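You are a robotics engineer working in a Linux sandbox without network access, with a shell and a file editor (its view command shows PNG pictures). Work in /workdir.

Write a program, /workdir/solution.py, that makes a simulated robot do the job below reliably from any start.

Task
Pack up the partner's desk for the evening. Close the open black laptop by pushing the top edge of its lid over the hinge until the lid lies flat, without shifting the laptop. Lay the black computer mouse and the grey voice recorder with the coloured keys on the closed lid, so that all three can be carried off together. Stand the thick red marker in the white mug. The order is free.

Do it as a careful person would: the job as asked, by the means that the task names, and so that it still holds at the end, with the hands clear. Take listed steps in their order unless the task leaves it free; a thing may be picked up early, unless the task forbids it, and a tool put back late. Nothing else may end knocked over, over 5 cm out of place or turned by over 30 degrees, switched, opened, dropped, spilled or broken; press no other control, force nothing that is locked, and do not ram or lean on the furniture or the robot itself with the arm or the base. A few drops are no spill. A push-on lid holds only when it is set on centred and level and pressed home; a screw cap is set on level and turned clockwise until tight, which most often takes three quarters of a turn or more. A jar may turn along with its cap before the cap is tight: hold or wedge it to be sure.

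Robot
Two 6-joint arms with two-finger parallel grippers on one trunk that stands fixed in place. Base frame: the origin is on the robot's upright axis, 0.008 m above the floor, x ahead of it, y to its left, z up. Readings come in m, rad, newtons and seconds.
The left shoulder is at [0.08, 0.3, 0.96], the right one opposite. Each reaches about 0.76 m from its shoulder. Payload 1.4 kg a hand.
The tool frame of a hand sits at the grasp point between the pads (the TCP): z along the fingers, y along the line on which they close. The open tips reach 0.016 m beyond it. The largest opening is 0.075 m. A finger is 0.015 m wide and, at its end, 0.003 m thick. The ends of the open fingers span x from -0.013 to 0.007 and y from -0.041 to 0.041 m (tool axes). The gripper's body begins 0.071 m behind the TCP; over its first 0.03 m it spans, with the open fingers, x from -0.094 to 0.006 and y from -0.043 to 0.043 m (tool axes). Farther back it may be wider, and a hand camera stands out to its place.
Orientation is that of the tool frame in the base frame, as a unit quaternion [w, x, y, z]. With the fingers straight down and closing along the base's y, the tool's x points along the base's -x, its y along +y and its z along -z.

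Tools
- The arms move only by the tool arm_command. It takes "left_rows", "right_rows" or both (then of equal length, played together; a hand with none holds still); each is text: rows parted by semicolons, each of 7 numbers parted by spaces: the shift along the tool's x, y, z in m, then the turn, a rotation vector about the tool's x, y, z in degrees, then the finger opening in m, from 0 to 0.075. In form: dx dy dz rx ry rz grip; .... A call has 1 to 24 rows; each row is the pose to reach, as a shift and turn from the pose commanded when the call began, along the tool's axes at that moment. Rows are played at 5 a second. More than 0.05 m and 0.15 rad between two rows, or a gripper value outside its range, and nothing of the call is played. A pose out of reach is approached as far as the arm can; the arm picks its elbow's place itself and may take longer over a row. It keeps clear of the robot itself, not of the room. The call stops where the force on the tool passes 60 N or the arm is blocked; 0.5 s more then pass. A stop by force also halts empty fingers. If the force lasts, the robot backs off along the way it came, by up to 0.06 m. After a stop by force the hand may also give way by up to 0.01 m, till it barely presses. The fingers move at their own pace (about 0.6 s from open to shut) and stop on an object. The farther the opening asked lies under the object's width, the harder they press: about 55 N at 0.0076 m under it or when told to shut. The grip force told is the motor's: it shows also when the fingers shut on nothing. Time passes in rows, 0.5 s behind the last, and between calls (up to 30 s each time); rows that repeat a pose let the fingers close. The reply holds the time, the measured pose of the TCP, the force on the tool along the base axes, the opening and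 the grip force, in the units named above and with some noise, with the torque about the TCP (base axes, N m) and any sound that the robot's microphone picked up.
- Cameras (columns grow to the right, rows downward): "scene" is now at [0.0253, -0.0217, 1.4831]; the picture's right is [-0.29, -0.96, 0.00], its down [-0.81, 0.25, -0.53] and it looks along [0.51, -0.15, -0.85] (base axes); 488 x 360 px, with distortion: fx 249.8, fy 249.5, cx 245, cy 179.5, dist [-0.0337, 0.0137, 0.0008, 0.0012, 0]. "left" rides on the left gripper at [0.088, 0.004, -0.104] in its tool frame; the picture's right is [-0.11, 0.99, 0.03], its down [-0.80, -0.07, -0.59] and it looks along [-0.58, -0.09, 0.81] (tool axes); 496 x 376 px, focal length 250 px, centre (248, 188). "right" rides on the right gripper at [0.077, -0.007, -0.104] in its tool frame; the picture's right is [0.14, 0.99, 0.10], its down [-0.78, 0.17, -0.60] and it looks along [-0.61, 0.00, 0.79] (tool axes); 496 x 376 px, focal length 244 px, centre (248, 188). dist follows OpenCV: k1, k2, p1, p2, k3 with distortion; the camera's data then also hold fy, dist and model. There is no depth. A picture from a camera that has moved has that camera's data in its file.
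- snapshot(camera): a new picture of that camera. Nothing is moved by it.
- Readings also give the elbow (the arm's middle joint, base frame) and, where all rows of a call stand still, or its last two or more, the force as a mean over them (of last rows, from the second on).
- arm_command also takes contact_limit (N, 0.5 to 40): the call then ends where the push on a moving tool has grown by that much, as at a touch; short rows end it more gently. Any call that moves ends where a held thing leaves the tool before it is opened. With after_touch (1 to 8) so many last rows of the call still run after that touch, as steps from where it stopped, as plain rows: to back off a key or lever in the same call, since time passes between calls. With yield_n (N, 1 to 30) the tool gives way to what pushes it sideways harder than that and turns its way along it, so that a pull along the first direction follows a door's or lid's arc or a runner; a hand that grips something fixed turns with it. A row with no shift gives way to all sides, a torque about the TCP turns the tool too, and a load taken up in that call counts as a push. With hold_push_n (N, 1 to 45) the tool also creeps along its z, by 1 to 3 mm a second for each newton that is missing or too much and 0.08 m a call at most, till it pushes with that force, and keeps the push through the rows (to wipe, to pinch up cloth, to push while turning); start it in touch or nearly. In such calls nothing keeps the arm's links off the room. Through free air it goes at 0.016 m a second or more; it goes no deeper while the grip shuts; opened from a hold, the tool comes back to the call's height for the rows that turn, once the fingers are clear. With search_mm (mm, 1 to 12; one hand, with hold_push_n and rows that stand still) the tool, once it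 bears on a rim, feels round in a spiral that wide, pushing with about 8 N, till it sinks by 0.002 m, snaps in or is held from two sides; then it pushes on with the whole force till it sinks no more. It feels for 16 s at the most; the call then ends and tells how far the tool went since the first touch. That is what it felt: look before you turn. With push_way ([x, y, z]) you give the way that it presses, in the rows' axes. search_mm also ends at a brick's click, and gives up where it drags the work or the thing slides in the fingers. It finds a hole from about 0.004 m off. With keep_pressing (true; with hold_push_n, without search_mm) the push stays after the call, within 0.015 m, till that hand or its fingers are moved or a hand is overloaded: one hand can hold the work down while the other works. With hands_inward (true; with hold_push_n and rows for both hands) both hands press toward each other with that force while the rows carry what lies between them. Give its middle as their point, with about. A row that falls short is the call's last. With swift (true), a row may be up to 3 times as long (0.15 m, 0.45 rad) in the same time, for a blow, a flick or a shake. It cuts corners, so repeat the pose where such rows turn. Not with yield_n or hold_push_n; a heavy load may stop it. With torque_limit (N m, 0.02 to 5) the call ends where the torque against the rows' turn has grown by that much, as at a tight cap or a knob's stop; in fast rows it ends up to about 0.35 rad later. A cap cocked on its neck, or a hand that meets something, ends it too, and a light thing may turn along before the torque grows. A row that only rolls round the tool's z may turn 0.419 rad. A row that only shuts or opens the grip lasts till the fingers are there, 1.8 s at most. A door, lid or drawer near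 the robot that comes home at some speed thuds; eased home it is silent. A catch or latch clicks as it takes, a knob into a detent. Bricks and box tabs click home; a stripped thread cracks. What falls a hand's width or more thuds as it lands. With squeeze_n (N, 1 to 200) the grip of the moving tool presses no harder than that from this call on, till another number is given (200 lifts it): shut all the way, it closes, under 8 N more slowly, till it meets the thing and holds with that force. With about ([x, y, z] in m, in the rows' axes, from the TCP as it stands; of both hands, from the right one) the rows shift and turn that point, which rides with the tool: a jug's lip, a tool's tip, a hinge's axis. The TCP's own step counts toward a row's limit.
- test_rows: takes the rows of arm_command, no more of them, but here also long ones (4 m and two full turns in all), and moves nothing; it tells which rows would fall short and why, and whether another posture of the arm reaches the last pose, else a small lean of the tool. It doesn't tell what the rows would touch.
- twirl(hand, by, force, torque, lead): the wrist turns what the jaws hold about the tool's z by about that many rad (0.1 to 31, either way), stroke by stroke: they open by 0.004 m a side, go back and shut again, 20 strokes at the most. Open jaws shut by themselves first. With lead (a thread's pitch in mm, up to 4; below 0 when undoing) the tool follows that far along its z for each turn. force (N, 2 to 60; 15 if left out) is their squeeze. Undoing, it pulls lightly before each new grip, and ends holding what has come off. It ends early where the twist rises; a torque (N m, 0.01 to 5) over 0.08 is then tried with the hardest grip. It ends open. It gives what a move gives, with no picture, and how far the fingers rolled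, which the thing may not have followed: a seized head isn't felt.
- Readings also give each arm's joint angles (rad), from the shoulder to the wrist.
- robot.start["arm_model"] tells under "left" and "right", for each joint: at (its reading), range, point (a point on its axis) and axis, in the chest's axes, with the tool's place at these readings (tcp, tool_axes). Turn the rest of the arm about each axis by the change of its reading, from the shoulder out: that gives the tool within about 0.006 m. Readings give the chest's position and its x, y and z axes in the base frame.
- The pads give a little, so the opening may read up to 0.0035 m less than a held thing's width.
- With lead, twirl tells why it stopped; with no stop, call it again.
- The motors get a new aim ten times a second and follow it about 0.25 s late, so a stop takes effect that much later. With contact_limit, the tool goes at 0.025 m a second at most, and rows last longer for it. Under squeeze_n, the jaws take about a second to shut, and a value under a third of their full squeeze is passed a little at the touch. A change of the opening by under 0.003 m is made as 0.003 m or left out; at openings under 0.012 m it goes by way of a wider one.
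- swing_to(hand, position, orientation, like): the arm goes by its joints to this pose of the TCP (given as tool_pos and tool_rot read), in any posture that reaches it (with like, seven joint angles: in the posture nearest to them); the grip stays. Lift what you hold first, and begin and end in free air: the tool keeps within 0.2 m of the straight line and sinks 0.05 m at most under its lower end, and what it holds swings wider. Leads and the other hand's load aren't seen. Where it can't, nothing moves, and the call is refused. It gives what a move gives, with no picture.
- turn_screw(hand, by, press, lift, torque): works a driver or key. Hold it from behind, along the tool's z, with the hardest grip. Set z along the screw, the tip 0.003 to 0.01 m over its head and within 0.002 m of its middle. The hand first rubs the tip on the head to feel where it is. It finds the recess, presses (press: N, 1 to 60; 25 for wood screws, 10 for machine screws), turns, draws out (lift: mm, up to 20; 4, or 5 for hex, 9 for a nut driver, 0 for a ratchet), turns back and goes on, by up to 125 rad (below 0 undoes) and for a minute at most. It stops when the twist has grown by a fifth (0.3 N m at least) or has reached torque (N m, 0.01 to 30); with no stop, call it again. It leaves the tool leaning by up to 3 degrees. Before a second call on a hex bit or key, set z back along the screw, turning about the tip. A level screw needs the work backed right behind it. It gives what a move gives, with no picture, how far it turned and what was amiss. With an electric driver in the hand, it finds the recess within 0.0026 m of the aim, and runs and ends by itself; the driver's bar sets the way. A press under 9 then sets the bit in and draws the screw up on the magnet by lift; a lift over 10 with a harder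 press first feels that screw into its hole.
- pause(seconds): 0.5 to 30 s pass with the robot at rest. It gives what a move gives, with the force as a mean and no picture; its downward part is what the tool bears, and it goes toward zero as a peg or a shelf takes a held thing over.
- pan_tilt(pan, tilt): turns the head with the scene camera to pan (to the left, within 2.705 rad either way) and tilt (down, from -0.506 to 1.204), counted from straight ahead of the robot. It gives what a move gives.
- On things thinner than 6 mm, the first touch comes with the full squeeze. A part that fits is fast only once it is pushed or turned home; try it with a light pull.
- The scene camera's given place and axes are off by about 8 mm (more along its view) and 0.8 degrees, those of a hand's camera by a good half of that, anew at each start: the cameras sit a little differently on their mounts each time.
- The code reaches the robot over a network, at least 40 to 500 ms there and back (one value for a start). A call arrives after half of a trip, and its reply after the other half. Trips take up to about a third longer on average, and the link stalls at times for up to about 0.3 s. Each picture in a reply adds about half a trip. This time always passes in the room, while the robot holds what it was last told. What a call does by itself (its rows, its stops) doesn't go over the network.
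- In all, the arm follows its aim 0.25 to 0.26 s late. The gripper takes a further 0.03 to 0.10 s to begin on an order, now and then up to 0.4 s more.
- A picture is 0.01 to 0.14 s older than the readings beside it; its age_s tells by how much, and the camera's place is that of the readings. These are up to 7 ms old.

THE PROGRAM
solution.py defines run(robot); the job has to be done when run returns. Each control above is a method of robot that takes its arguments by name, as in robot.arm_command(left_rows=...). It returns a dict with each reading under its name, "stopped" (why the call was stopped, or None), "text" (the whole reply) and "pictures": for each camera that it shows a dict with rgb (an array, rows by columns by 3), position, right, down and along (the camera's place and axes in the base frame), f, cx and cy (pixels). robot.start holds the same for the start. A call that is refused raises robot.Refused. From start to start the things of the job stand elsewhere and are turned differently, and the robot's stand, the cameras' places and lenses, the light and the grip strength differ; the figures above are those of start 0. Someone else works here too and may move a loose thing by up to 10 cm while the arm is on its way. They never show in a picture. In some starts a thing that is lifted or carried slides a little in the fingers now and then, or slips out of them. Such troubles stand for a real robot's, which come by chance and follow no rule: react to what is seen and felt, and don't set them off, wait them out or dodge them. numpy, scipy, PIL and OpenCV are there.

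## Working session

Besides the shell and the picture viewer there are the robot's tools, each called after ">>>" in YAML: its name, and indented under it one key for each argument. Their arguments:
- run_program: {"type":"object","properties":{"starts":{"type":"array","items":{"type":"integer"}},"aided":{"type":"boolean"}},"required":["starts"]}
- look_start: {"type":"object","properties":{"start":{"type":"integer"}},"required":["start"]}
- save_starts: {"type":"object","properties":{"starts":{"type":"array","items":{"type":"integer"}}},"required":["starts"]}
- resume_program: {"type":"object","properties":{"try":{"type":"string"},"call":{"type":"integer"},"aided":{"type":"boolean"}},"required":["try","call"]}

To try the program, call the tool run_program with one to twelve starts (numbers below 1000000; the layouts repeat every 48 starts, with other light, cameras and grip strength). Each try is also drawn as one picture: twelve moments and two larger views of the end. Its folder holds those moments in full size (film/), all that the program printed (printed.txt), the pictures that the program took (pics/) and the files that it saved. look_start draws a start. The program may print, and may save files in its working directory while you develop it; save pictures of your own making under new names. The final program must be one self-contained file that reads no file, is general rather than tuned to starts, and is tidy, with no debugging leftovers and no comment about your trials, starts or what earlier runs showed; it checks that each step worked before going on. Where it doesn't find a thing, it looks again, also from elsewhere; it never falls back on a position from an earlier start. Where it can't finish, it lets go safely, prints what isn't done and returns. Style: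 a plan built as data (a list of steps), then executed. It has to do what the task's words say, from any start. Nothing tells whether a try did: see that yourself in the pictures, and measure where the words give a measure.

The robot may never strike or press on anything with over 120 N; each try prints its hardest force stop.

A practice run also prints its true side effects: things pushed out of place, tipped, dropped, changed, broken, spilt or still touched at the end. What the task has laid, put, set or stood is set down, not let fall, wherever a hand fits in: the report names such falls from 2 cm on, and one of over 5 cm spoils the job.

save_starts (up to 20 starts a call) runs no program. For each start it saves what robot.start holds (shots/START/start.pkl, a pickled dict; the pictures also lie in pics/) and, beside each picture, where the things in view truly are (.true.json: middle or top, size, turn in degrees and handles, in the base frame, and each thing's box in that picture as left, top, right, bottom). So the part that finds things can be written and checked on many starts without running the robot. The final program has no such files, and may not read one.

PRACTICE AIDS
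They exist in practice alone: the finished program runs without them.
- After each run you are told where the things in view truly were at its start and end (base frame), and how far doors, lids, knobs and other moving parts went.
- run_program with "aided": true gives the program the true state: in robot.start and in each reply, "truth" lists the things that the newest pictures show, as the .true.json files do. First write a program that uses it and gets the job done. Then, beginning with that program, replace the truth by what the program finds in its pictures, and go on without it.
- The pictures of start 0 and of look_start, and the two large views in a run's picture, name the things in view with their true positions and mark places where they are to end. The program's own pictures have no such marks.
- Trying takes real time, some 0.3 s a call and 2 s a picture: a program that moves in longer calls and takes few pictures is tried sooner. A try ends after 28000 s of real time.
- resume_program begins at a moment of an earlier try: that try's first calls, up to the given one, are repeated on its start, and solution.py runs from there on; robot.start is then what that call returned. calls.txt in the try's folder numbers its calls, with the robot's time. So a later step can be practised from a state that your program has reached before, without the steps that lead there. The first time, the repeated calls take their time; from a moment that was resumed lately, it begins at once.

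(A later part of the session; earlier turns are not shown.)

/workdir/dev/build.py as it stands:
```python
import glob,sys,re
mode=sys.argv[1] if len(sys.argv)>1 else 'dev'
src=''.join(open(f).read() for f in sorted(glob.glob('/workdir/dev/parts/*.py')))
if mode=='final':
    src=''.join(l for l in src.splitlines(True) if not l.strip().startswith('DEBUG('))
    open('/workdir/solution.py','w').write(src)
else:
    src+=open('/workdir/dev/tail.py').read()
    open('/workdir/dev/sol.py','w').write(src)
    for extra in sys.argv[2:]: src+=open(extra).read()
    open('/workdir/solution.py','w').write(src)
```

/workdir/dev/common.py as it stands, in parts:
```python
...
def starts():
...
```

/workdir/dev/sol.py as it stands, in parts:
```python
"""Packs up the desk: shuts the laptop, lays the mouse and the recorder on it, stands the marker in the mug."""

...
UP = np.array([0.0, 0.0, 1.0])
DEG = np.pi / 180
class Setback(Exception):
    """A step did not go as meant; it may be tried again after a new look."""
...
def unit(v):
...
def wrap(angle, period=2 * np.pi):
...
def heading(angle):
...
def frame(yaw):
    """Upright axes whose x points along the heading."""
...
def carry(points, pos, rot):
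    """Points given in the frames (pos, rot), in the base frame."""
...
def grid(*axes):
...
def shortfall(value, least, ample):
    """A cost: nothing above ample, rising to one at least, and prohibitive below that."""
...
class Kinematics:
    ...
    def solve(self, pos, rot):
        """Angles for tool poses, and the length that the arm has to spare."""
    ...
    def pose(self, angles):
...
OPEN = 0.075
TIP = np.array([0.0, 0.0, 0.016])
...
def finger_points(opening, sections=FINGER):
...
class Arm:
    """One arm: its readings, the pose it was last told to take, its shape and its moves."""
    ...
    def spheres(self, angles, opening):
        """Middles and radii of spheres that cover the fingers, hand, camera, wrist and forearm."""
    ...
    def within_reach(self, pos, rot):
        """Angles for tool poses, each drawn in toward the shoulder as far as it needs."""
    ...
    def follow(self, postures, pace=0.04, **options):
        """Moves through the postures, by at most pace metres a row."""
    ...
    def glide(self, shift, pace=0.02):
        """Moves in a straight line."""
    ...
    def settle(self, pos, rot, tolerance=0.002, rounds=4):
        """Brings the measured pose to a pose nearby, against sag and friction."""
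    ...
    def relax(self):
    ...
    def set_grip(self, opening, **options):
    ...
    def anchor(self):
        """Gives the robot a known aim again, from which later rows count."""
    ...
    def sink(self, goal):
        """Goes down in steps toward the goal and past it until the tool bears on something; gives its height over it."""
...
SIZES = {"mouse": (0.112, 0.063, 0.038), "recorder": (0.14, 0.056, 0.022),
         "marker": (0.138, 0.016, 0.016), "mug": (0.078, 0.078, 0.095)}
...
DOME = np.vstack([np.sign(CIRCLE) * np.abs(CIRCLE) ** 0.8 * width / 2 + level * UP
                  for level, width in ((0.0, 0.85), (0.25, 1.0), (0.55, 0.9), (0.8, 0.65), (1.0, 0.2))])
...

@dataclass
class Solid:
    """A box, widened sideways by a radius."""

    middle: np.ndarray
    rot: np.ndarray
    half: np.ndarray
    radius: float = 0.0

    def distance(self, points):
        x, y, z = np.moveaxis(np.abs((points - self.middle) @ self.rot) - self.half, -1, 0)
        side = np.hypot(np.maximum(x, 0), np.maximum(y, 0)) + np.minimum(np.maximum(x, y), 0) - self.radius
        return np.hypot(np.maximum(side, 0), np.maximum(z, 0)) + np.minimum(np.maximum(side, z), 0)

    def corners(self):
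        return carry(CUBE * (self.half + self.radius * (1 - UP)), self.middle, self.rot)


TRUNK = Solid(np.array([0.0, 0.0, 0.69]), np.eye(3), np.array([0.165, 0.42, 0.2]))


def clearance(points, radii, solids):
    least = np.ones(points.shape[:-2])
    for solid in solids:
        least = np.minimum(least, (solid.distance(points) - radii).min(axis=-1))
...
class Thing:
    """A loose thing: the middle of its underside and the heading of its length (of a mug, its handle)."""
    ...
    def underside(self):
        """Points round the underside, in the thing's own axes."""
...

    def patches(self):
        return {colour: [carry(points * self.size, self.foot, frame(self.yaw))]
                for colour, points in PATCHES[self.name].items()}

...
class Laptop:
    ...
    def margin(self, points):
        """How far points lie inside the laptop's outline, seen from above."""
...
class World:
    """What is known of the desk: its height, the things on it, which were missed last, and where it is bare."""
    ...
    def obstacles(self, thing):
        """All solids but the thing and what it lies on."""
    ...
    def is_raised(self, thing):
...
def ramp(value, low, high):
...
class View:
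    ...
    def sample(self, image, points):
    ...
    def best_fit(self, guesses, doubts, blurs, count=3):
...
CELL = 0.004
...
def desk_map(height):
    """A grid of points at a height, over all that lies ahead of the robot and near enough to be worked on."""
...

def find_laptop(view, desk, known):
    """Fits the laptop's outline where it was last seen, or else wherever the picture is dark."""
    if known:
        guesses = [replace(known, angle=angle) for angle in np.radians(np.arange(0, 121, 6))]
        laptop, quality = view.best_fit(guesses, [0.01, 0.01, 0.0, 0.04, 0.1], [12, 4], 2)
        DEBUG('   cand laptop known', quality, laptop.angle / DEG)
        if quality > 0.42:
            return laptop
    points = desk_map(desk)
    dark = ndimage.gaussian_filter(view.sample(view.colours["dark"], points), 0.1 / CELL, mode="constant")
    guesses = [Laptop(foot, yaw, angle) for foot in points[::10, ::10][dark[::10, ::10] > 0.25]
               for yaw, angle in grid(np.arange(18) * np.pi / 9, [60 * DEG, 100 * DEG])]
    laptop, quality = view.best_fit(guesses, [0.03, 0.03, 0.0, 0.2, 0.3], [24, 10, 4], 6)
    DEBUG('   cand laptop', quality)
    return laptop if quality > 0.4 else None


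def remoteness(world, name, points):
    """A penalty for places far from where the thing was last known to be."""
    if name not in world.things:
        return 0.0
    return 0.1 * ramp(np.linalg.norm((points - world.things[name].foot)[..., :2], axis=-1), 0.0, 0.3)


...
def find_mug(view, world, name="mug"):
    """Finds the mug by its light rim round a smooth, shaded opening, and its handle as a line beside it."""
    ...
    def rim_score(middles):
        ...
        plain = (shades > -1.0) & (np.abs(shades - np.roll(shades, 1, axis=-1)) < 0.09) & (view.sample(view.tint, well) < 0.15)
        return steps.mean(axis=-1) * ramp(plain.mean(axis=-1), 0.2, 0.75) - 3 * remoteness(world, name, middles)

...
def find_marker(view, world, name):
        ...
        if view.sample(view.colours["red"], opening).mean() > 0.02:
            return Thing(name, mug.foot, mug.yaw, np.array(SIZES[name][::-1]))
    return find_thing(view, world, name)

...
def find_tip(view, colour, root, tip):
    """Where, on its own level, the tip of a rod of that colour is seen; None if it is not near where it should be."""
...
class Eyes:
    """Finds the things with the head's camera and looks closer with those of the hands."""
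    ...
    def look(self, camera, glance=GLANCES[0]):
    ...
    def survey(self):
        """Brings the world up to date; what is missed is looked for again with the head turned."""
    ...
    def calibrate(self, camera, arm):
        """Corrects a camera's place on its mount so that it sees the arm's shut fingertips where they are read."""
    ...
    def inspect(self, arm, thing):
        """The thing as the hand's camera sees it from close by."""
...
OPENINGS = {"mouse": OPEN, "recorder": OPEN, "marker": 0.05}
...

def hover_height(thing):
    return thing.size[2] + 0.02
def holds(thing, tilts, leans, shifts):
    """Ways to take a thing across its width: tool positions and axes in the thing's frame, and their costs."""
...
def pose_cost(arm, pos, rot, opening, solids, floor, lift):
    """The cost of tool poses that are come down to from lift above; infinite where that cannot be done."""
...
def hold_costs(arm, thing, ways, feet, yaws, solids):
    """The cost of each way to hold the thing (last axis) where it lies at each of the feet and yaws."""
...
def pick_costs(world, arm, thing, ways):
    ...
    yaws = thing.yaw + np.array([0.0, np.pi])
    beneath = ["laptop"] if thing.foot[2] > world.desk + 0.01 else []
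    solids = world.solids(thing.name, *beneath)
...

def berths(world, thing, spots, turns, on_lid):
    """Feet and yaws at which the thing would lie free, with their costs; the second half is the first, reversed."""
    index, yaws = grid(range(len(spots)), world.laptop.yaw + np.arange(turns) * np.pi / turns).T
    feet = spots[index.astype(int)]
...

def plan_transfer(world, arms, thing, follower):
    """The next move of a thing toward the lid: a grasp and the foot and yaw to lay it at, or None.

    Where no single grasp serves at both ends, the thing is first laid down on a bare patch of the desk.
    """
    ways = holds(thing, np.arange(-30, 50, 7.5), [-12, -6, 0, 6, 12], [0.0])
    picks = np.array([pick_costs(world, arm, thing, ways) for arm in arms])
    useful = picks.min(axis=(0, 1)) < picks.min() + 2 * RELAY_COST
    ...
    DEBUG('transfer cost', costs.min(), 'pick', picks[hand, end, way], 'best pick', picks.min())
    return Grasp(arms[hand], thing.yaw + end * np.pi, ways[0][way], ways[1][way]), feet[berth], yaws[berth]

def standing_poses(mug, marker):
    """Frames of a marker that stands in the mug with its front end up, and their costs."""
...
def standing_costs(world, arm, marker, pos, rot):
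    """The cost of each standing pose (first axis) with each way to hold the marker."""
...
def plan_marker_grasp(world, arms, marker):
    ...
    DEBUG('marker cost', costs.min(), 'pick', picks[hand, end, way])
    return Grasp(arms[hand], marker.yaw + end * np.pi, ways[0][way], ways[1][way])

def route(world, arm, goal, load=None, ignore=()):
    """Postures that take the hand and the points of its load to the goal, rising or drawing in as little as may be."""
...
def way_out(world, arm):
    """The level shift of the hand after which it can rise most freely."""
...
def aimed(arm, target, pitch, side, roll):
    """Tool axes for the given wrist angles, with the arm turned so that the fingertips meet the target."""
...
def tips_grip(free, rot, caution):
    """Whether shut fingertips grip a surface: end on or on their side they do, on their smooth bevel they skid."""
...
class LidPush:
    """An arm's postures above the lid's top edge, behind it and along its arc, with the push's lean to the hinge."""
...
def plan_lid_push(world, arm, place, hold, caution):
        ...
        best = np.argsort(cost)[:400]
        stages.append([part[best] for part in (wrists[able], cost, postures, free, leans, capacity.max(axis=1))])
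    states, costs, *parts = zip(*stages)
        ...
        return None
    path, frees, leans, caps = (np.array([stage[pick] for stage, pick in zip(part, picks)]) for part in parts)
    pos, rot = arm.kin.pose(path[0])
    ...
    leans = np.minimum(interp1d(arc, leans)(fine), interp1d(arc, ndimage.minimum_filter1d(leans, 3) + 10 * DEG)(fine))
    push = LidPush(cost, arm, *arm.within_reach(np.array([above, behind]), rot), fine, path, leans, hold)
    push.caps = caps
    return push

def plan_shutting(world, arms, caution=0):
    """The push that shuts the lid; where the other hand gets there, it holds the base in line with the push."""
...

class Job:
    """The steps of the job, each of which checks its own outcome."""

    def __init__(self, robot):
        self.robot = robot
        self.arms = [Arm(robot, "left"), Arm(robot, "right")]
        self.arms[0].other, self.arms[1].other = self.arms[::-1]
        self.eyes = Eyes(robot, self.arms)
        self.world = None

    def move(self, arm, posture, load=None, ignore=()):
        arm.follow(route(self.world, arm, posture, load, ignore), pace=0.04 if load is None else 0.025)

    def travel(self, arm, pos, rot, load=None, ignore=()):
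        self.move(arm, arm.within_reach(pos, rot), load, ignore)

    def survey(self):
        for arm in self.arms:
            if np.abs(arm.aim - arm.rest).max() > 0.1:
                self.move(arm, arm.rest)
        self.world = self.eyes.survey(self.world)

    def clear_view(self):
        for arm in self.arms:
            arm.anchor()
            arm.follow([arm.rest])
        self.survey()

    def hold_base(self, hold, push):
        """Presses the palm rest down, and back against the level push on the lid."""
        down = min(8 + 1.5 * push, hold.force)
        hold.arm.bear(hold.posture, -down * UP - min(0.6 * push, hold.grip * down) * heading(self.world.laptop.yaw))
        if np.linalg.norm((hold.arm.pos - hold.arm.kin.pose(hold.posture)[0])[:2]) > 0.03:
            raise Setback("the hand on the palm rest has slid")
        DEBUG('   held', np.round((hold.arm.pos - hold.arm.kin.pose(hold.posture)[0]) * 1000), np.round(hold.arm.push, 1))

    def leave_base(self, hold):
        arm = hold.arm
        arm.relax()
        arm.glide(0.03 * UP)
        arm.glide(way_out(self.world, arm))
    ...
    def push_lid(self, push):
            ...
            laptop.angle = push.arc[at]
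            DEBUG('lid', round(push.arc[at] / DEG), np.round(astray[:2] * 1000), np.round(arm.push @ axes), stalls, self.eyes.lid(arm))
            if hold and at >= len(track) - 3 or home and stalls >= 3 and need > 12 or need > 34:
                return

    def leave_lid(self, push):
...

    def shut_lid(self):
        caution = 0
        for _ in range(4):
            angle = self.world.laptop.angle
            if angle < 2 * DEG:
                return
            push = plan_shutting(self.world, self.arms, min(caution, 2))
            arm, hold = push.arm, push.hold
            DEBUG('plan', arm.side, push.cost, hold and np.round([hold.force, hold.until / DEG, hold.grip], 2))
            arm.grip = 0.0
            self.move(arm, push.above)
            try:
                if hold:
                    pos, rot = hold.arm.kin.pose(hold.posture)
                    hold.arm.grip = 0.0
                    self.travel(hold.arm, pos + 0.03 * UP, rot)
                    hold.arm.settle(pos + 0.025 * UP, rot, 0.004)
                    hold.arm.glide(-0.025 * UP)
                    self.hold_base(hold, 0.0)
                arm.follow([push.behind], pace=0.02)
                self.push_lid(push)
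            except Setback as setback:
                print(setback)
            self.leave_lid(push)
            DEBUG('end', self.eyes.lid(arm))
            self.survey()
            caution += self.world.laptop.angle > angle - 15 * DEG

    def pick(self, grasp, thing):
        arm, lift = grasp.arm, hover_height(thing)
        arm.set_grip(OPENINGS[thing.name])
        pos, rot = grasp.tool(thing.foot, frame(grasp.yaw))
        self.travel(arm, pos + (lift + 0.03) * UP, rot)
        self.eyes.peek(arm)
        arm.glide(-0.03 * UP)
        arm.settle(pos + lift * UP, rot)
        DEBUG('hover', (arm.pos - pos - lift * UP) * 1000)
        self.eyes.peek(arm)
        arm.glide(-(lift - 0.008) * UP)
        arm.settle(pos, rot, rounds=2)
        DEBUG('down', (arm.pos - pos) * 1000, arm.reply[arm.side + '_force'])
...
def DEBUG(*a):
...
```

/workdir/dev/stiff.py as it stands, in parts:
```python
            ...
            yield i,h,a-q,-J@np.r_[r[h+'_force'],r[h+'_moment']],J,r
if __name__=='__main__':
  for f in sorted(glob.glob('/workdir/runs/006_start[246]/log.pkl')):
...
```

```bash
cd /workdir/dev; cat > ed.py <<'E'
def sub(path, old, new, count=1):
    path='/workdir/dev/parts/'+{1:'10_geometry',2:'20_arm',3:'30_world',4:'40_vision',5:'50_planning',6:'60_steps'}[path]+'.py'
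    s=open(path).read()
    assert old in s, (path, old)
    open(path,'w').write(s.replace(old,new,count))
def between(path, a, b, new):
    path='/workdir/dev/parts/'+{1:'10_geometry',2:'20_arm',3:'30_world',4:'40_vision',5:'50_planning',6:'60_steps'}[path]+'.py'
    s=open(path).read(); i=s.index(a); j=s.index(b,i) if b else len(s)
    open(path,'w').write(s[:i]+new+s[j:])
E
python3 - <<'E'
from ed import *
between(4,'def find_laptop(','def remoteness(','''def find_laptop(view, desk, known):
    """Fits the laptop's outline where it was last seen, or else wherever the picture is dark; None if it fits nowhere."""
    old, old_quality = None, 0.0
    if known:
        guesses = [Laptop(np.r_[known.foot[:2], desk], known.yaw, angle) for angle in np.radians(np.arange(0, 121, 6))]
        old, old_quality = view.best_fit(guesses, [0.01, 0.01, 0.0, 0.04, 0.1], [12, 4], 3)
        DEBUG('   cand laptop known', old_quality, old.angle / DEG)
        if old_quality > 0.45:
            return old
    points = desk_map(desk)
    dark = ndimage.gaussian_filter(view.sample(view.colours["dark"], points), 0.1 / CELL, mode="constant")
    guesses = [Laptop(foot, yaw, angle) for foot in points[::10, ::10][dark[::10, ::10] > 0.25]
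               for yaw, angle in grid(np.arange(18) * np.pi / 9, np.radians([60, 100] + [0, 30] * bool(known)))]
    laptop, quality = view.best_fit(guesses, [0.03, 0.03, 0.0, 0.2, 0.3], [24, 10, 4], 6)
    DEBUG('   cand laptop', quality)
    if quality > max(0.37, old_quality + 0.08):
        return replace(laptop, yaw=known.yaw + wrap(laptop.yaw - known.yaw, np.pi)) if known and laptop.looks_shut else laptop
    return old if old_quality > 0.22 else None


''')
sub(4,'''        return steps.mean(axis=-1) * ramp(plain''','''        plain |= view.sample(view.colours["red"], well) > 0.1
        return steps.mean(axis=-1) * ramp(plain''')

between(5,'@dataclass\nclass Grasp:','def hover_height','''@dataclass
class Grasp:
    """The tool's pose in the axes of a thing, which are counted from one of its ends; and where the thing is to go."""

    arm: Arm
    end: int
    pos: np.ndarray
    rot: np.ndarray
    foot: np.ndarray = None
    yaw: float = None
    drags: bool = False

    def tool(self, foot, axes):
        return foot + axes @ self.pos, axes @ self.rot

    def on(self, thing):
        return self.tool(thing.foot, frame(thing.yaw + self.end * np.pi))

    def load(self, thing):
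        """Points of the held thing in the tool's axes."""
        return (thing.underside() - self.pos) @ self.rot


''')
between(5,'    beneath = ["laptop"] if thing','\n\ndef berths','''    return hold_costs(arm, thing, ways, np.array([thing.foot] * 2), yaws, world.obstacles(thing)) + ways[2]
''')
sub(5,'''def plan_transfer(world, arms, thing, follower):
    """The next move of a thing toward the lid: a grasp and the foot and yaw to lay it at, or None.
''','''def plan_transfer(world, arms, thing):
    """The grasp for the next move of a thing toward the lid, where it leaves room for the one to follow; or None.
''')
sub(5,'''    ways = holds(thing, np.arange(-30, 50, 7.5), [-12, -6, 0, 6, 12], [0.0])
''','''    follower = next((other for name, other in world.things.items()
                     if name in {"mouse", "recorder"} - {thing.name} and not world.is_raised(other)), None)
    ways = holds(thing, np.arange(-30, 50, 7.5), [-12, -6, 0, 6, 12], [0.0])
''')
sub(5,'return Grasp(arms[hand], thing.yaw + end * np.pi, ways[0][way], ways[1][way]), feet[berth], yaws[berth]','''return Grasp(arms[hand], end, ways[0][way], ways[1][way], feet[berth], yaws[berth])


def plan_drag(world, arms, thing):
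    """How shut fingertips, pressed on a thing clear of its keys, draw it to where it is better to be grasped."""
    far, way = grid([0.03, 0.05, 0.07, 0.1, 0.13, 0.16], np.radians(np.arange(0, 360, 15))).T
    shifts, solids, axes = far[:, None] * heading(way), world.obstacles(thing), frame(thing.yaw)
    feet = thing.foot + shifts
    outline = carry(DOME[24:48] * thing.size, thing.foot, axes)
    gaps = clearance(outline + np.linspace(0, shifts, 9)[..., None, :], 0.0, solids)
    ways = holds(thing, [-15, 0, 15, 30, 42], [-6, 0, 6], [0.0])
    later = np.min([hold_costs(arm, thing, ways, feet, np.full(len(feet), thing.yaw + end), solids) + ways[2]
                    for arm in arms for end in (0.0, np.pi)], axis=(0, 2))
    reach = np.min([np.linalg.norm(feet - arm.kin.base, axis=1) for arm in arms], axis=0)
    costs = np.minimum(later, 8.0) + 8 * far + 16 * np.maximum(reach - 0.55, 0)
    costs += 4 * shortfall(gaps[1:].min(axis=0), min(gaps[0, 0], 0.004) - 0.001, 0.025)
    if not world.is_raised(thing):
        costs += 20 * (np.linalg.norm(feet[:, None] - world.bare, axis=-1).min(axis=1, initial=1.0) > 0.03)
    top = thing.foot + axes @ (thing.size * [0.2 * (thing.name == "recorder"), 0.0, 1.0])
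    wrists = grid(np.radians(np.arange(10, 91, 2.5)), [-0.4, 0.0, 0.4], np.linspace(-1.6, 1.6, 9))
    for shift in shifts[np.argsort(costs)[:min(np.isfinite(costs).sum(), 20)]]:
        spot, options = top - 0.08 * thing.size[1] * unit(shift), []
        for arm in arms:
            rot = aimed(arm, spot, *wrists.T)
            cost = np.max([pose_cost(arm, spot + share * shift - rot @ TIP, rot, 0.0, solids, thing.foot[2], 0.03)
                           for share in (0.0, 0.5, 1.0)], axis=0)
            cost += 6 * ~tips_grip(UP, rot, 1) - wrists[:, 0] + wrists[:, 1] ** 2 + 0.05 * wrists[:, 2] ** 2
            options.append((cost.min(), arm, rot[cost.argmin()]))
        cost, arm, rot = min(options, key=lambda option: option[0])
        if np.isfinite(cost):
            DEBUG('drag cost', cost, costs.min(), 'pitch', round(np.arcsin(-rot[2, 2]) / DEG), 'shift', np.round(shift[:2] * 1000))
            return Grasp(arm, 0, (spot - rot @ TIP - thing.foot) @ axes, axes.T @ rot, thing.foot + shift, drags=True)
    raise Setback(f"the {thing.name} is out of reach")


def vantage(world, grasp, thing, lift):
    """A position above a grasp, drawn back along the fingers if there is room, so that the hand's camera sees the thing."""
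    pos, rot = grasp.on(thing)
    back = -rot[:, 2] * (1 - UP) / max(-rot[2, 2], 0.6)
    spots = pos + lift * (UP + np.outer([1.0, 0.5, 0.0], back))
    costs = pose_cost(grasp.arm, spots, np.array([rot] * 3), OPEN, world.obstacles(thing), thing.foot[2], 0.0)
    return spots[np.argmin(np.minimum(costs + [0.0, 1.0, 3.0], [30.0, 29.0, 28.0]))]


def plan_touch(world, arm, head):
    """A pose with the shut fingertips on bare desk near the laptop, in plain view of the head's camera; or None."""
    spots = world.bare[clearance(world.bare[:, None], 0.0, world.solids()) > 0.07]
    index, pitch, roll = grid(range(len(spots)), np.radians([66, 78, 90]), [-1.6, -0.8, 0.0, 0.8, 1.6]).reshape(-1, 3).T
    spots = spots[index.astype(int)]
    rot = aimed(arm, spots, pitch, 0.0, roll)
    costs = pose_cost(arm, spots - rot @ TIP, rot, 0.0, [], world.desk, 0.06)
    spots, rot, costs = (part[costs < 1] for part in (spots, rot, costs))
    points, radii = arm.spheres(arm.kin.solve(spots - rot @ TIP, rot)[0], 0.0)
    costs += 3 * shortfall(clearance(points, radii, world.solids()), 0.05, 0.09)
    stretch = (world.desk - head[2]) / (points[..., 2] - head[2])
    aside = np.linalg.norm(head + (points - head) * stretch[..., None] - spots[:, None], axis=-1) - radii * stretch
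    costs += 4 * shortfall(aside[:, len(finger_points(0.0)):].min(axis=1), 0.025, 0.075)
    costs += 3 * np.linalg.norm(spots - world.laptop.foot, axis=1)
    if not np.isfinite(costs).any():
        return None
    best = costs.argmin()
    DEBUG('touch cost', arm.side, costs[best], spots[best][:2], 'pitch', round(np.arcsin(-rot[best][2, 2]) / DEG), aside[best, len(finger_points(0.0)):].min())
    return spots[best] - rot[best] @ TIP, rot[best]''')
sub(5,'return Grasp(arms[hand], marker.yaw + end * np.pi, ways[0][way], ways[1][way])','return Grasp(arms[hand], end, ways[0][way], ways[1][way])')
sub(5,''', free, leans, capacity.max(axis=1))])''',''', free, leans)])''')
sub(5,'path, frees, leans, caps =','path, frees, leans =')
sub(5,'''    push = LidPush(cost, arm, *arm.within_reach(np.array([above, behind]), rot), fine, path, leans, hold)
    push.caps = caps
    return push''','''    return LidPush(cost, arm, *arm.within_reach(np.array([above, behind]), rot), fine, path, leans, hold)''')

between(6,'class Job:','    def hold_base','''class Job:
    """The acts that the steps are made of, and the checks of their outcome."""

    def __init__(self, robot):
        self.arms = [Arm(robot, "left"), Arm(robot, "right")]
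        self.arms[0].other, self.arms[1].other = self.arms[::-1]
        self.world = World()
        self.eyes = Eyes(robot, self.world)
        self.troubles = (Setback, robot.Refused)
        self.desk_heights, self.lid_angles, self.presses = [], [], 0
        self.held = None

    def attempt(self, act, *args):
        """Carries out an act and tells whether it went without trouble."""
        try:
            act(*args)
        except self.troubles as trouble:
            print("Setback:", trouble)
            return False
        return True

    def carry_out(self, step):
        for _ in range(step.tries):
            if step.check(self, *step.args) or step.needs and not step.needs(self):
                return
            DEBUG('STEP', step.words)
            self.attempt(step.act, self, *step.args)
            self.attempt(self.let_go)
            self.attempt(self.look_round)

    def move(self, arm, posture):
        if self.held and self.held[0].arm is arm:
            grasp, thing = self.held
            arm.follow(route(self.world, arm, posture, grasp.load(thing), [thing.name]), pace=0.025)
        else:
            arm.follow(route(self.world, arm, posture))

    def travel(self, arm, pos, rot):
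        self.move(arm, arm.within_reach(pos, rot))

    def park(self, arm):
        if np.abs(arm.aim - arm.rest).max() > 0.1 and not self.attempt(self.move, arm, arm.rest):
            arm.relax()
            arm.glide(0.02 * UP + way_out(self.world, arm))
            arm.glide(0.12 * UP)
            self.move(arm, arm.rest)

    def look_round(self):
        for arm in sorted(self.arms, key=lambda arm: -arm.pos[2]):
            self.attempt(self.park, arm)
        self.eyes.survey()

    def take_over(self):
        for arm in self.arms:
            arm.anchor()

    def sees_laptop(self):
        return self.world.laptop is not None

    def touch_desk(self, arm):
        """Feels the desk's height, and shows the fingertips to the cameras to learn how these sit on their mounts."""
        touch = plan_touch(self.world, arm, self.eyes.head)
        if not touch:
            return
        pos, rot = touch
        arm.grip = 0.0
        self.travel(arm, pos + 0.06 * UP, rot)
        arm.settle(pos + 0.035 * UP, rot, 0.004)
        self.eyes.calibrate(arm.side, arm)
        if arm.sink(pos) > -0.035:
            self.desk_heights.append(carry(finger_points(0.0), arm.pos, arm.rot)[:, 2].min())
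            DEBUG('desk', self.desk_heights[-1], TRUTH.get('mug', {}).get('foot_top_z'))
        self.eyes.calibrate("scene", arm)
        arm.glide(0.06 * UP)
        self.park(arm)

    def feel_desk(self):
        for arm in self.arms:
            self.attempt(self.touch_desk, arm)
        self.world.desk = np.mean(self.desk_heights) if self.desk_heights else self.world.desk - 0.01

    def knows_desk(self):
        return bool(self.desk_heights)

''')
sub(6,"stalls, self.eyes.lid(arm))","stalls, TRUTH.get('partner laptop lid', {}).get('now'))")
sub(6,"DEBUG('lid',","DEBUG('   lid',")
sub(6,'''need > 12 or need > 34:
                return''','''need > 12 or need > 34:
                self.presses += home
                return''')
between(6,'    def shut_lid(self):',None,'''    def shut_lid(self):
        """Pushes the lid on; with the base held while there is room for that, and more warily after a poor push."""
        self.lid_angles.append(self.world.laptop.angle)
        push = plan_shutting(self.world, self.arms, min(np.sum(np.diff(self.lid_angles) > -15 * DEG), 2))
        arm, hold = push.arm, push.hold
        DEBUG('plan', arm.side, push.cost, hold and np.round([hold.force, hold.until / DEG, hold.grip], 2))
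        arm.grip = 0.0
        self.move(arm, push.above)
        try:
            if hold:
                pos, rot = hold.arm.kin.pose(hold.posture)
                hold.arm.grip = 0.0
                self.travel(hold.arm, pos + 0.03 * UP, rot)
                hold.arm.settle(pos + 0.025 * UP, rot, 0.004)
                hold.arm.glide(-0.025 * UP)
                self.hold_base(hold, 0.0)
            arm.follow([push.behind], pace=0.02)
            self.push_lid(push)
        finally:
            self.leave_lid(push)

    def is_shut(self):
        return self.world.laptop is not None and self.world.laptop.angle < min(self.presses, 2) * 4 * DEG

    def reach_for(self, name, planner):
        """Brings an open hand down before a thing, until its camera sees the thing as planned; gives the grasp."""
        thing, grasp = self.world.seen(name), None
        for _ in range(5):
            fresh = grasp is None
            if fresh:
                planned = thing
                grasp = planner(self.world, self.arms, thing) or plan_drag(self.world, self.arms, thing)
                DEBUG('grasp', grasp.arm.side, 'tilt %.0f lean %.0f' % (np.degrees(np.arctan2(grasp.rot[0, 2], -grasp.rot[2, 2])), np.degrees(np.arcsin(grasp.rot[1, 2]))), grasp.foot)
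                self.park(grasp.arm.other)
            arm, rot = grasp.arm, grasp.on(thing)[1]
            pos = vantage(self.world, grasp, thing, hover_height(thing) + 0.03 * (fresh - grasp.drags))
            if fresh:
                arm.set_grip(OPENINGS[name])
                self.travel(arm, pos, rot)
            arm.settle(pos, rot, 0.003)
            seen = self.eyes.inspect(arm, thing)
            off = np.abs(seen.outline() - thing.outline())[:, :2].max()
            thing = self.world.things[name] = replace(seen, foot=np.r_[seen.foot[:2], thing.foot[2]])
            if np.abs(thing.outline() - planned.outline()).max() > 0.025 or arm.kin.solve(*grasp.on(thing))[1] < 0.001:
                grasp = None
            elif not fresh and off < 0.01:
                return grasp
        raise Setback(f"the hand could not be lined up with the {name}")

    def take(self, name, planner):
        """Lifts a thing and gives the grasp; a thing that cannot be grasped where it lies is drawn nearer instead."""
        grasp = self.reach_for(name, planner)
        arm, thing = grasp.arm, self.world.things[name]
        pos, rot = grasp.on(thing)
        if grasp.drags:
            arm.set_grip(0.0)
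        arm.settle(pos + (0.02 if grasp.drags else thing.size[2] + 0.005) * UP, rot, 0.0015, 3)
        if arm.sink(pos) > 0.6 * thing.size[2] + 0.007:
            raise Setback(f"the fingers met something on their way down to the {name}")
        if grasp.drags:
            arm.glide(-0.004 * UP)
            arm.glide(grasp.foot - thing.foot + 0.012 * unit(grasp.foot - thing.foot), pace=0.008)
            arm.glide(0.06 * UP)
            return None
        arm.set_grip(0.0)
        DEBUG('grip', arm.width, np.round((arm.pos - pos) * 1000, 1))
        if not self.grips(arm, name):
            arm.set_grip(OPENINGS[name])
            arm.glide(hover_height(thing) * UP)
            raise Setback(f"the fingers did not close on the sides of the {name}")
        self.held = grasp, thing
        arm.glide(0.04 * UP, pace=0.01)
        return grasp

    @staticmethod
    def grips(arm, name):
        return abs(arm.width - SIZES[name][1]) < 0.009

    def release(self, opening):
        grasp, _ = self.held
        self.held = None
        grasp.arm.set_grip(opening)

    def set_down(self, pos, rot):
        grasp, thing = self.held
        self.travel(grasp.arm, pos + 0.03 * UP, rot)
        grasp.arm.settle(pos + 0.022 * UP, rot, 0.006, 1)
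        if not self.grips(grasp.arm, thing.name):
            raise Setback(f"the {thing.name} has slipped from the fingers")
        height = grasp.arm.sink(pos)
        DEBUG('set down', height, grasp.arm.width)
        self.release(OPENINGS[thing.name])
        grasp.arm.glide((hover_height(thing) + 0.02) * UP)

    def let_go(self):
        """Puts a thing that is still held back where it was taken from, or else on whatever lies below."""
        if self.held and self.grips(self.held[0].arm, self.held[1].name):
            self.attempt(self.set_down, *self.held[0].on(self.held[1]))
        if self.held:
            grasp, thing = self.held
            if self.grips(grasp.arm, thing.name):
                self.attempt(grasp.arm.sink, np.r_[grasp.arm.pos[:2], grasp.on(thing)[0][2]])
            self.release(OPENINGS[thing.name])

    def lay_on_lid(self, name):
        grasp = self.take(name, plan_transfer)
        if grasp:
            self.set_down(*grasp.tool(grasp.foot, frame(grasp.yaw)))
            self.world.things[name] = replace(self.world.things[name], foot=grasp.foot, yaw=grasp.yaw - grasp.end * np.pi)

    def is_on_lid(self, name):
        thing = self.world.things.get(name)
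        return bool(thing) and self.world.is_raised(thing) and self.world.laptop.margin(thing.outline()).min() > -0.012

    def stand_marker(self):
        self.world.seen("mug")
        grasp = self.take("marker", plan_marker_grasp)
        if not grasp:
            return
        arm, marker, lift = grasp.arm, self.held[1], (SIZES["mug"][2] + 0.02) * UP
        rod = (marker.size * [[0.0, 0.0, 0.5], [-0.47, 0.0, 0.5]] - grasp.pos) @ grasp.rot
        for _ in range(4):
            mug = self.world.things["mug"]
            feet, axes, _ = standing_poses(mug, marker)
            costs = standing_costs(self.world, arm, marker, grasp.pos[None], grasp.rot[None])
            if not np.isfinite(costs).any():
                raise Setback("the mug is out of reach with the marker held this way")
            pos, rot = grasp.tool(feet[costs.argmin()], axes[costs.argmin()])
            self.travel(arm, pos + lift + 0.015 * UP, rot)
            arm.settle(pos + lift, rot, 0.004)
            if not self.grips(arm, "marker"):
                raise Setback("the marker has slipped from the fingers")
            view = self.eyes.look("scene")
            seen = find_mug(view, self.world)
            if not seen:
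                self.move(arm, np.r_[arm.rest[:1], arm.aim[1:]])
                seen = find_mug(self.eyes.look("scene"), self.world)
                self.travel(arm, pos + lift + 0.015 * UP, rot)
            if not seen:
                raise Setback("the mug is not to be seen")
            self.world.things["mug"] = seen
            if np.linalg.norm(seen.foot - mug.foot) > 0.015:
                continue
            root, tip = carry(rod, arm.pos, arm.rot)
            seen_tip = find_tip(view, "red", root, tip)
            DEBUG('mug', REPORT(World(things={'mug': seen}, unseen=set())), 'tip', None if seen_tip is None else np.round((seen_tip - tip) * 1000))
            pos = pos + seen.foot - mug.foot + (0.0 if seen_tip is None else 0.8 * (tip - seen_tip))
            arm.settle(pos + lift, rot, 0.003)
            height = arm.sink(pos)
            DEBUG('in mug', height, arm.width)
            if height < 0.035:
                self.release(0.035)
                self.world.things["marker"] = upright_marker(seen)
                arm.glide(0.06 * unit(UP - rot[:, 2]))
                return
            arm.glide(pos + lift + 0.02 * UP - arm.kin.pose(arm.aim)[0])
        raise Setback("the marker did not go into the mug")

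    def is_in_mug(self):
        marker = self.world.things.get("marker")
        return bool(marker) and marker.size[2] > marker.size[0]


@dataclass
class Step:
    """An act that is tried until its check holds, provided that what it needs is given."""

    words: str
    act: Callable
    check: Callable
    args: tuple = ()
    needs: Callable = None
    tries: int = 5


PLAN = [
    Step("find the laptop", Job.take_over, Job.sees_laptop, tries=2),
    Step("feel the desk's height", Job.feel_desk, Job.knows_desk, needs=Job.sees_laptop, tries=2),
    Step("shut the laptop", Job.shut_lid, Job.is_shut, needs=Job.sees_laptop, tries=6),
    Step("lay the voice recorder on the lid", Job.lay_on_lid, Job.is_on_lid, ("recorder",), needs=Job.is_shut),
    Step("lay the mouse on the lid", Job.lay_on_lid, Job.is_on_lid, ("mouse",), needs=Job.is_shut),
    Step("stand the marker in the mug", Job.stand_marker, Job.is_in_mug, needs=Job.sees_laptop),
]


def run(robot):
    """Goes through the plan, then once more for whatever was left or has come undone."""
    job = Job(robot)
    for step in PLAN + PLAN:
        job.carry_out(step)
    undone = [step.words for step in PLAN if not step.check(job, *step.args)]
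    print("Not done: " + "; ".join(undone) if undone else "The desk is packed up.")
''')
sub(3,'''    def patches(self):
        return {colour: [carry(points''','''    def outline(self):
        return carry(DOME[24:48] * self.size, self.foot, frame(self.yaw))

    def patches(self):
        return {colour: [carry(points''')
sub(3,'''@dataclass
class Laptop:''','''def upright_marker(mug):
    return Thing("marker", mug.foot, mug.yaw, np.array([0.08, 0.08, SIZES["marker"][0]]))


@dataclass
class Laptop:''')
sub(4,'Thing(name, mug.foot, mug.yaw, np.array(SIZES[name][::-1]))','upright_marker(mug)')
sub(5,'''    outline = carry(DOME[24:48] * thing.size, thing.foot, axes)
    gaps = clearance(outline + np''','''    gaps = clearance(thing.outline() + np''')
E
python3 build.py dev
cat > feas.py <<'E'
from common import *
import sol,time,sys
from sol import *
class Rb: pass
def setup(s):
    d,T=load(s); r=Rb(); r.start=d
    arms=[Arm(r,'left'),Arm(r,'right')]; w=true_world(T); arms[0].other,arms[1].other=arms[::-1]
    g=grid(np.arange(0.3,0.8,0.024),np.arange(-0.3,0.4,0.024),[w.desk])
    w.bare=g[g[:,0]>min(w.things['recorder'].foot[0],w.things['marker'].foot[0])-0.02]
    return arms,w
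def desc(g):
    z=g.rot[:,2]; return '%s t%.0f l%.0f'%(g.arm.side[0],np.degrees(np.arctan2(z[0],-z[2])),np.degrees(np.arcsin(z[1])))
if __name__=='__main__':
  out=[]
  sol.DEBUG=lambda *a: out.append(' '.join('%.1f'%x if np.ndim(x)==0 else str(x) for x in a[1:2]+a[(2 if a[0].startswith('drag') else 9):] if not isinstance(x,str)))
  for s in [int(a) for a in sys.argv[1:]] or starts():
    arms,w=setup(s); t=time.time(); out.clear()
    for a in arms:
        path=route(World(),a,a.rest); gaps=clearance(*a.spheres(path,OPEN),w.solids()[1:]); out.append('%d/%d'%(gaps[0]*1000,gaps.min()*1000))
    w.laptop.angle=0
    for n in ['recorder','mouse','marker']:
        for i in range(4):
            try: g=(plan_marker_grasp if n=='marker' else plan_transfer)(w,arms,w.things[n]) or plan_drag(w,arms,w.things[n])
            except Setback as e: out.append(str(e)); break
            if g.drags: w.things[n]=replace(w.things[n],foot=g.foot); out.append(n[:3]+' DRAG'); continue
            if n=='marker': out.append('mar '+desc(g)); break
            w.things[n]=replace(w.things[n],foot=g.foot,yaw=g.yaw)
            out.append(n[:3]+' '+desc(g)+(' |' if g.foot[2]>w.desk+0.01 else ' RELAY'))
            if g.foot[2]>w.desk+0.01: break
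    print(s,'%.0fs'%(time.time()-t),' '.join(out),flush=True)
E
python3 feas.py
```

```text
0 1s 150/150 130/78 0.5 rec r t38 l0 | -0.4 2.1 33.0 [-155.   41.] mou DRAG 1.2 mou l t38 l0 | 2.4 mar l t0 l-6
1 1s 63/63 18/18 0.6 rec r t30 l0 | 0.6 mou l t15 l0 | 0.9 mar l t-30 l0
2 0s 124/124 67/67 1.2 rec r t38 l0 | -1.0 1.4 65.0 [-139.  -80.] mou DRAG 1.3 mou r t38 l-6 | 0.6 mar l t0 l0
3 1s 109/109 106/106 0.1 rec r t15 l0 | 0.6 mou r t38 l0 | 0.6 mar l t0 l0
4 1s 135/135 95/95 0.5 rec r t38 l0 | 3.8 mou l t38 l0 RELAY 0.5 mou r t38 l0 | 0.6 mar l t0 l0
5 1s 136/136 76/76 0.6 rec l t38 l0 | 6.0 mou l t45 l-12 | 6.4 mar l t-30 l12
6 1s 125/125 98/63 0.3 rec r t22 l0 | -1.0 1.0 63.0 [-130.    0.] mou DRAG 0.7 mou r t30 l0 | 0.6 mar l t0 l0
7 1s 99/99 51/51 0.2 rec l t22 l0 | 2.2 mou l t38 l-6 | 0.9 mar l t-30 l0
8 1s 93/93 124/124 1.3 rec l t45 l0 | 3.9 mou l t38 l0 RELAY 0.7 mou r t38 l0 | 0.6 mar l t0 l0
9 0s 81/81 12/12 1.6 rec l t22 l6 | 1.9 mou l t45 l0 | 0.7 mar l t-15 l0
10 1s 69/69 91/78 0.4 rec r t30 l0 | 2.6 mou l t30 l12 | 0.6 mar l t0 l0
11 1s 63/63 49/49 0.5 rec r t38 l0 | 1.1 mou l t45 l0 | 0.6 mar l t0 l0
12 1s 95/95 44/44 0.7 rec l t30 l0 | -1.1 0.8 73.0 [-97. -26.] mou DRAG 2.0 mou r t38 l0 | 0.6 mar l t0 l0
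13 1s 110/110 116/38 0.2 rec r t22 l0 | 1.6 mou r t38 l-6 | 0.6 mar l t0 l0
14 1s 122/122 46/46 0.9 rec r t30 l-6 | 5.8 mou l t-8 l-12 | 0.6 mar l t0 l0
15 1s 141/141 15/15 9.0 rec l t8 l-12 RELAY 1.8 rec r t38 l0 | -0.4 2.2 34.0 [-68. -18.] mou DRAG 5.8 mou l t38 l0 RELAY 1.3 mou r t38 l0 | 0.5 mar l t7 l0
16 1s 104/104 109/109 0.6 rec l t38 l0 | 5.8 mou l t-8 l-12 RELAY 0.2 mou r t22 l0 | 0.9 mar l t-30 l0
17 1s 111/111 163/132 0.4 rec r t30 l0 | 1.5 mou l t45 l-6 | 1.1 mar l t-30 l0
18 1s 107/107 23/21 0.5 rec r t30 l0 | 6.5 mou l t-30 l-6 RELAY 0.0 mou r t0 l0 | 0.6 mar l t0 l0
19 0s 152/152 138/128 0.8 rec r t38 l0 | 0.1 4.8 18.0 [-160.    0.] mou DRAG 1.9 mou r t45 l-6 | 0.6 mar l t0 l0
20 1s 28/28 53/53 3.4 rec r t45 l6 | 6.1 mou l t-15 l-12 RELAY 0.6 mou r t30 l0 | 0.6 mar l t0 l0
21 0s 109/109 94/94 0.8 rec l t45 l0 | 1.1 mou l t45 l0 | 2.1 mar l t-22 l0
22 1s 87/87 22/20 0.8 rec l t45 l0 | 0.4 mou l t22 l0 | 0.6 mar l t0 l0
23 1s 74/74 3/3 0.2 rec l t7 l0 | 3.4 mou l t8 l12 | 0.9 mar l t-30 l0
24 1s 108/108 64/64 0.1 rec r t-15 l0 | 0.3 mou l t30 l0 | 0.6 mar l t0 l0
25 1s 99/99 48/48 3.7 rec l t7 l-6 | 3.0 mou l t38 l-12 | 2.2 mar l t0 l6
26 1s 121/121 111/111 0.5 rec l t38 l0 | -1.0 1.5 62.0 [-97.  26.] mou DRAG 4.0 mou l t0 l6 RELAY 0.8 mou r t45 l0 | 0.6 mar l t0 l0
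27 1s 88/88 144/103 0.4 rec r t30 l0 | 0.6 mou l t38 l0 | 0.6 mar l t0 l0
28 1s 96/96 67/67 1.1 rec l t38 l0 | -1.0 0.8 65.0 [-97.  26.] mou DRAG 2.2 mou r t38 l-6 | 0.9 mar l t7 l0
29 1s 109/109 74/20 0.5 rec r t30 l0 | 4.3 mou r t45 l-12 | 0.6 mar l t0 l0
30 0s 90/90 29/29 1.3 rec l t38 l0 | 4.4 mou l t45 l12 | 1.0 mar l t-38 l0
31 1s 33/33 56/56 3.2 rec l t45 l0 | 4.3 mou l t38 l0 RELAY 1.1 mou r t38 l0 | 0.6 mar l t0 l0
32 1s 108/108 105/105 0.0 rec r t0 l0 | 0.6 mou r t38 l0 | 0.6 mar l t7 l0
33 1s 127/127 35/35 2.7 rec r t45 l6 | -0.4 2.3 33.0 [-160.    0.] mou DRAG 1.0 mou r t45 l0 | 1.2 mar l t7 l6
34 1s 112/112 11/11 0.9 rec r t45 l0 | -0.4 1.4 34.0 [-160.    0.] mou DRAG 1.5 mou l t45 l6 | 2.3 mar l t-22 l-6
35 1s 109/109 55/55 0.5 rec l t30 l0 | 4.2 mou l t7 l-6 RELAY 0.2 mou r t15 l0 | 0.6 mar l t0 l0
```

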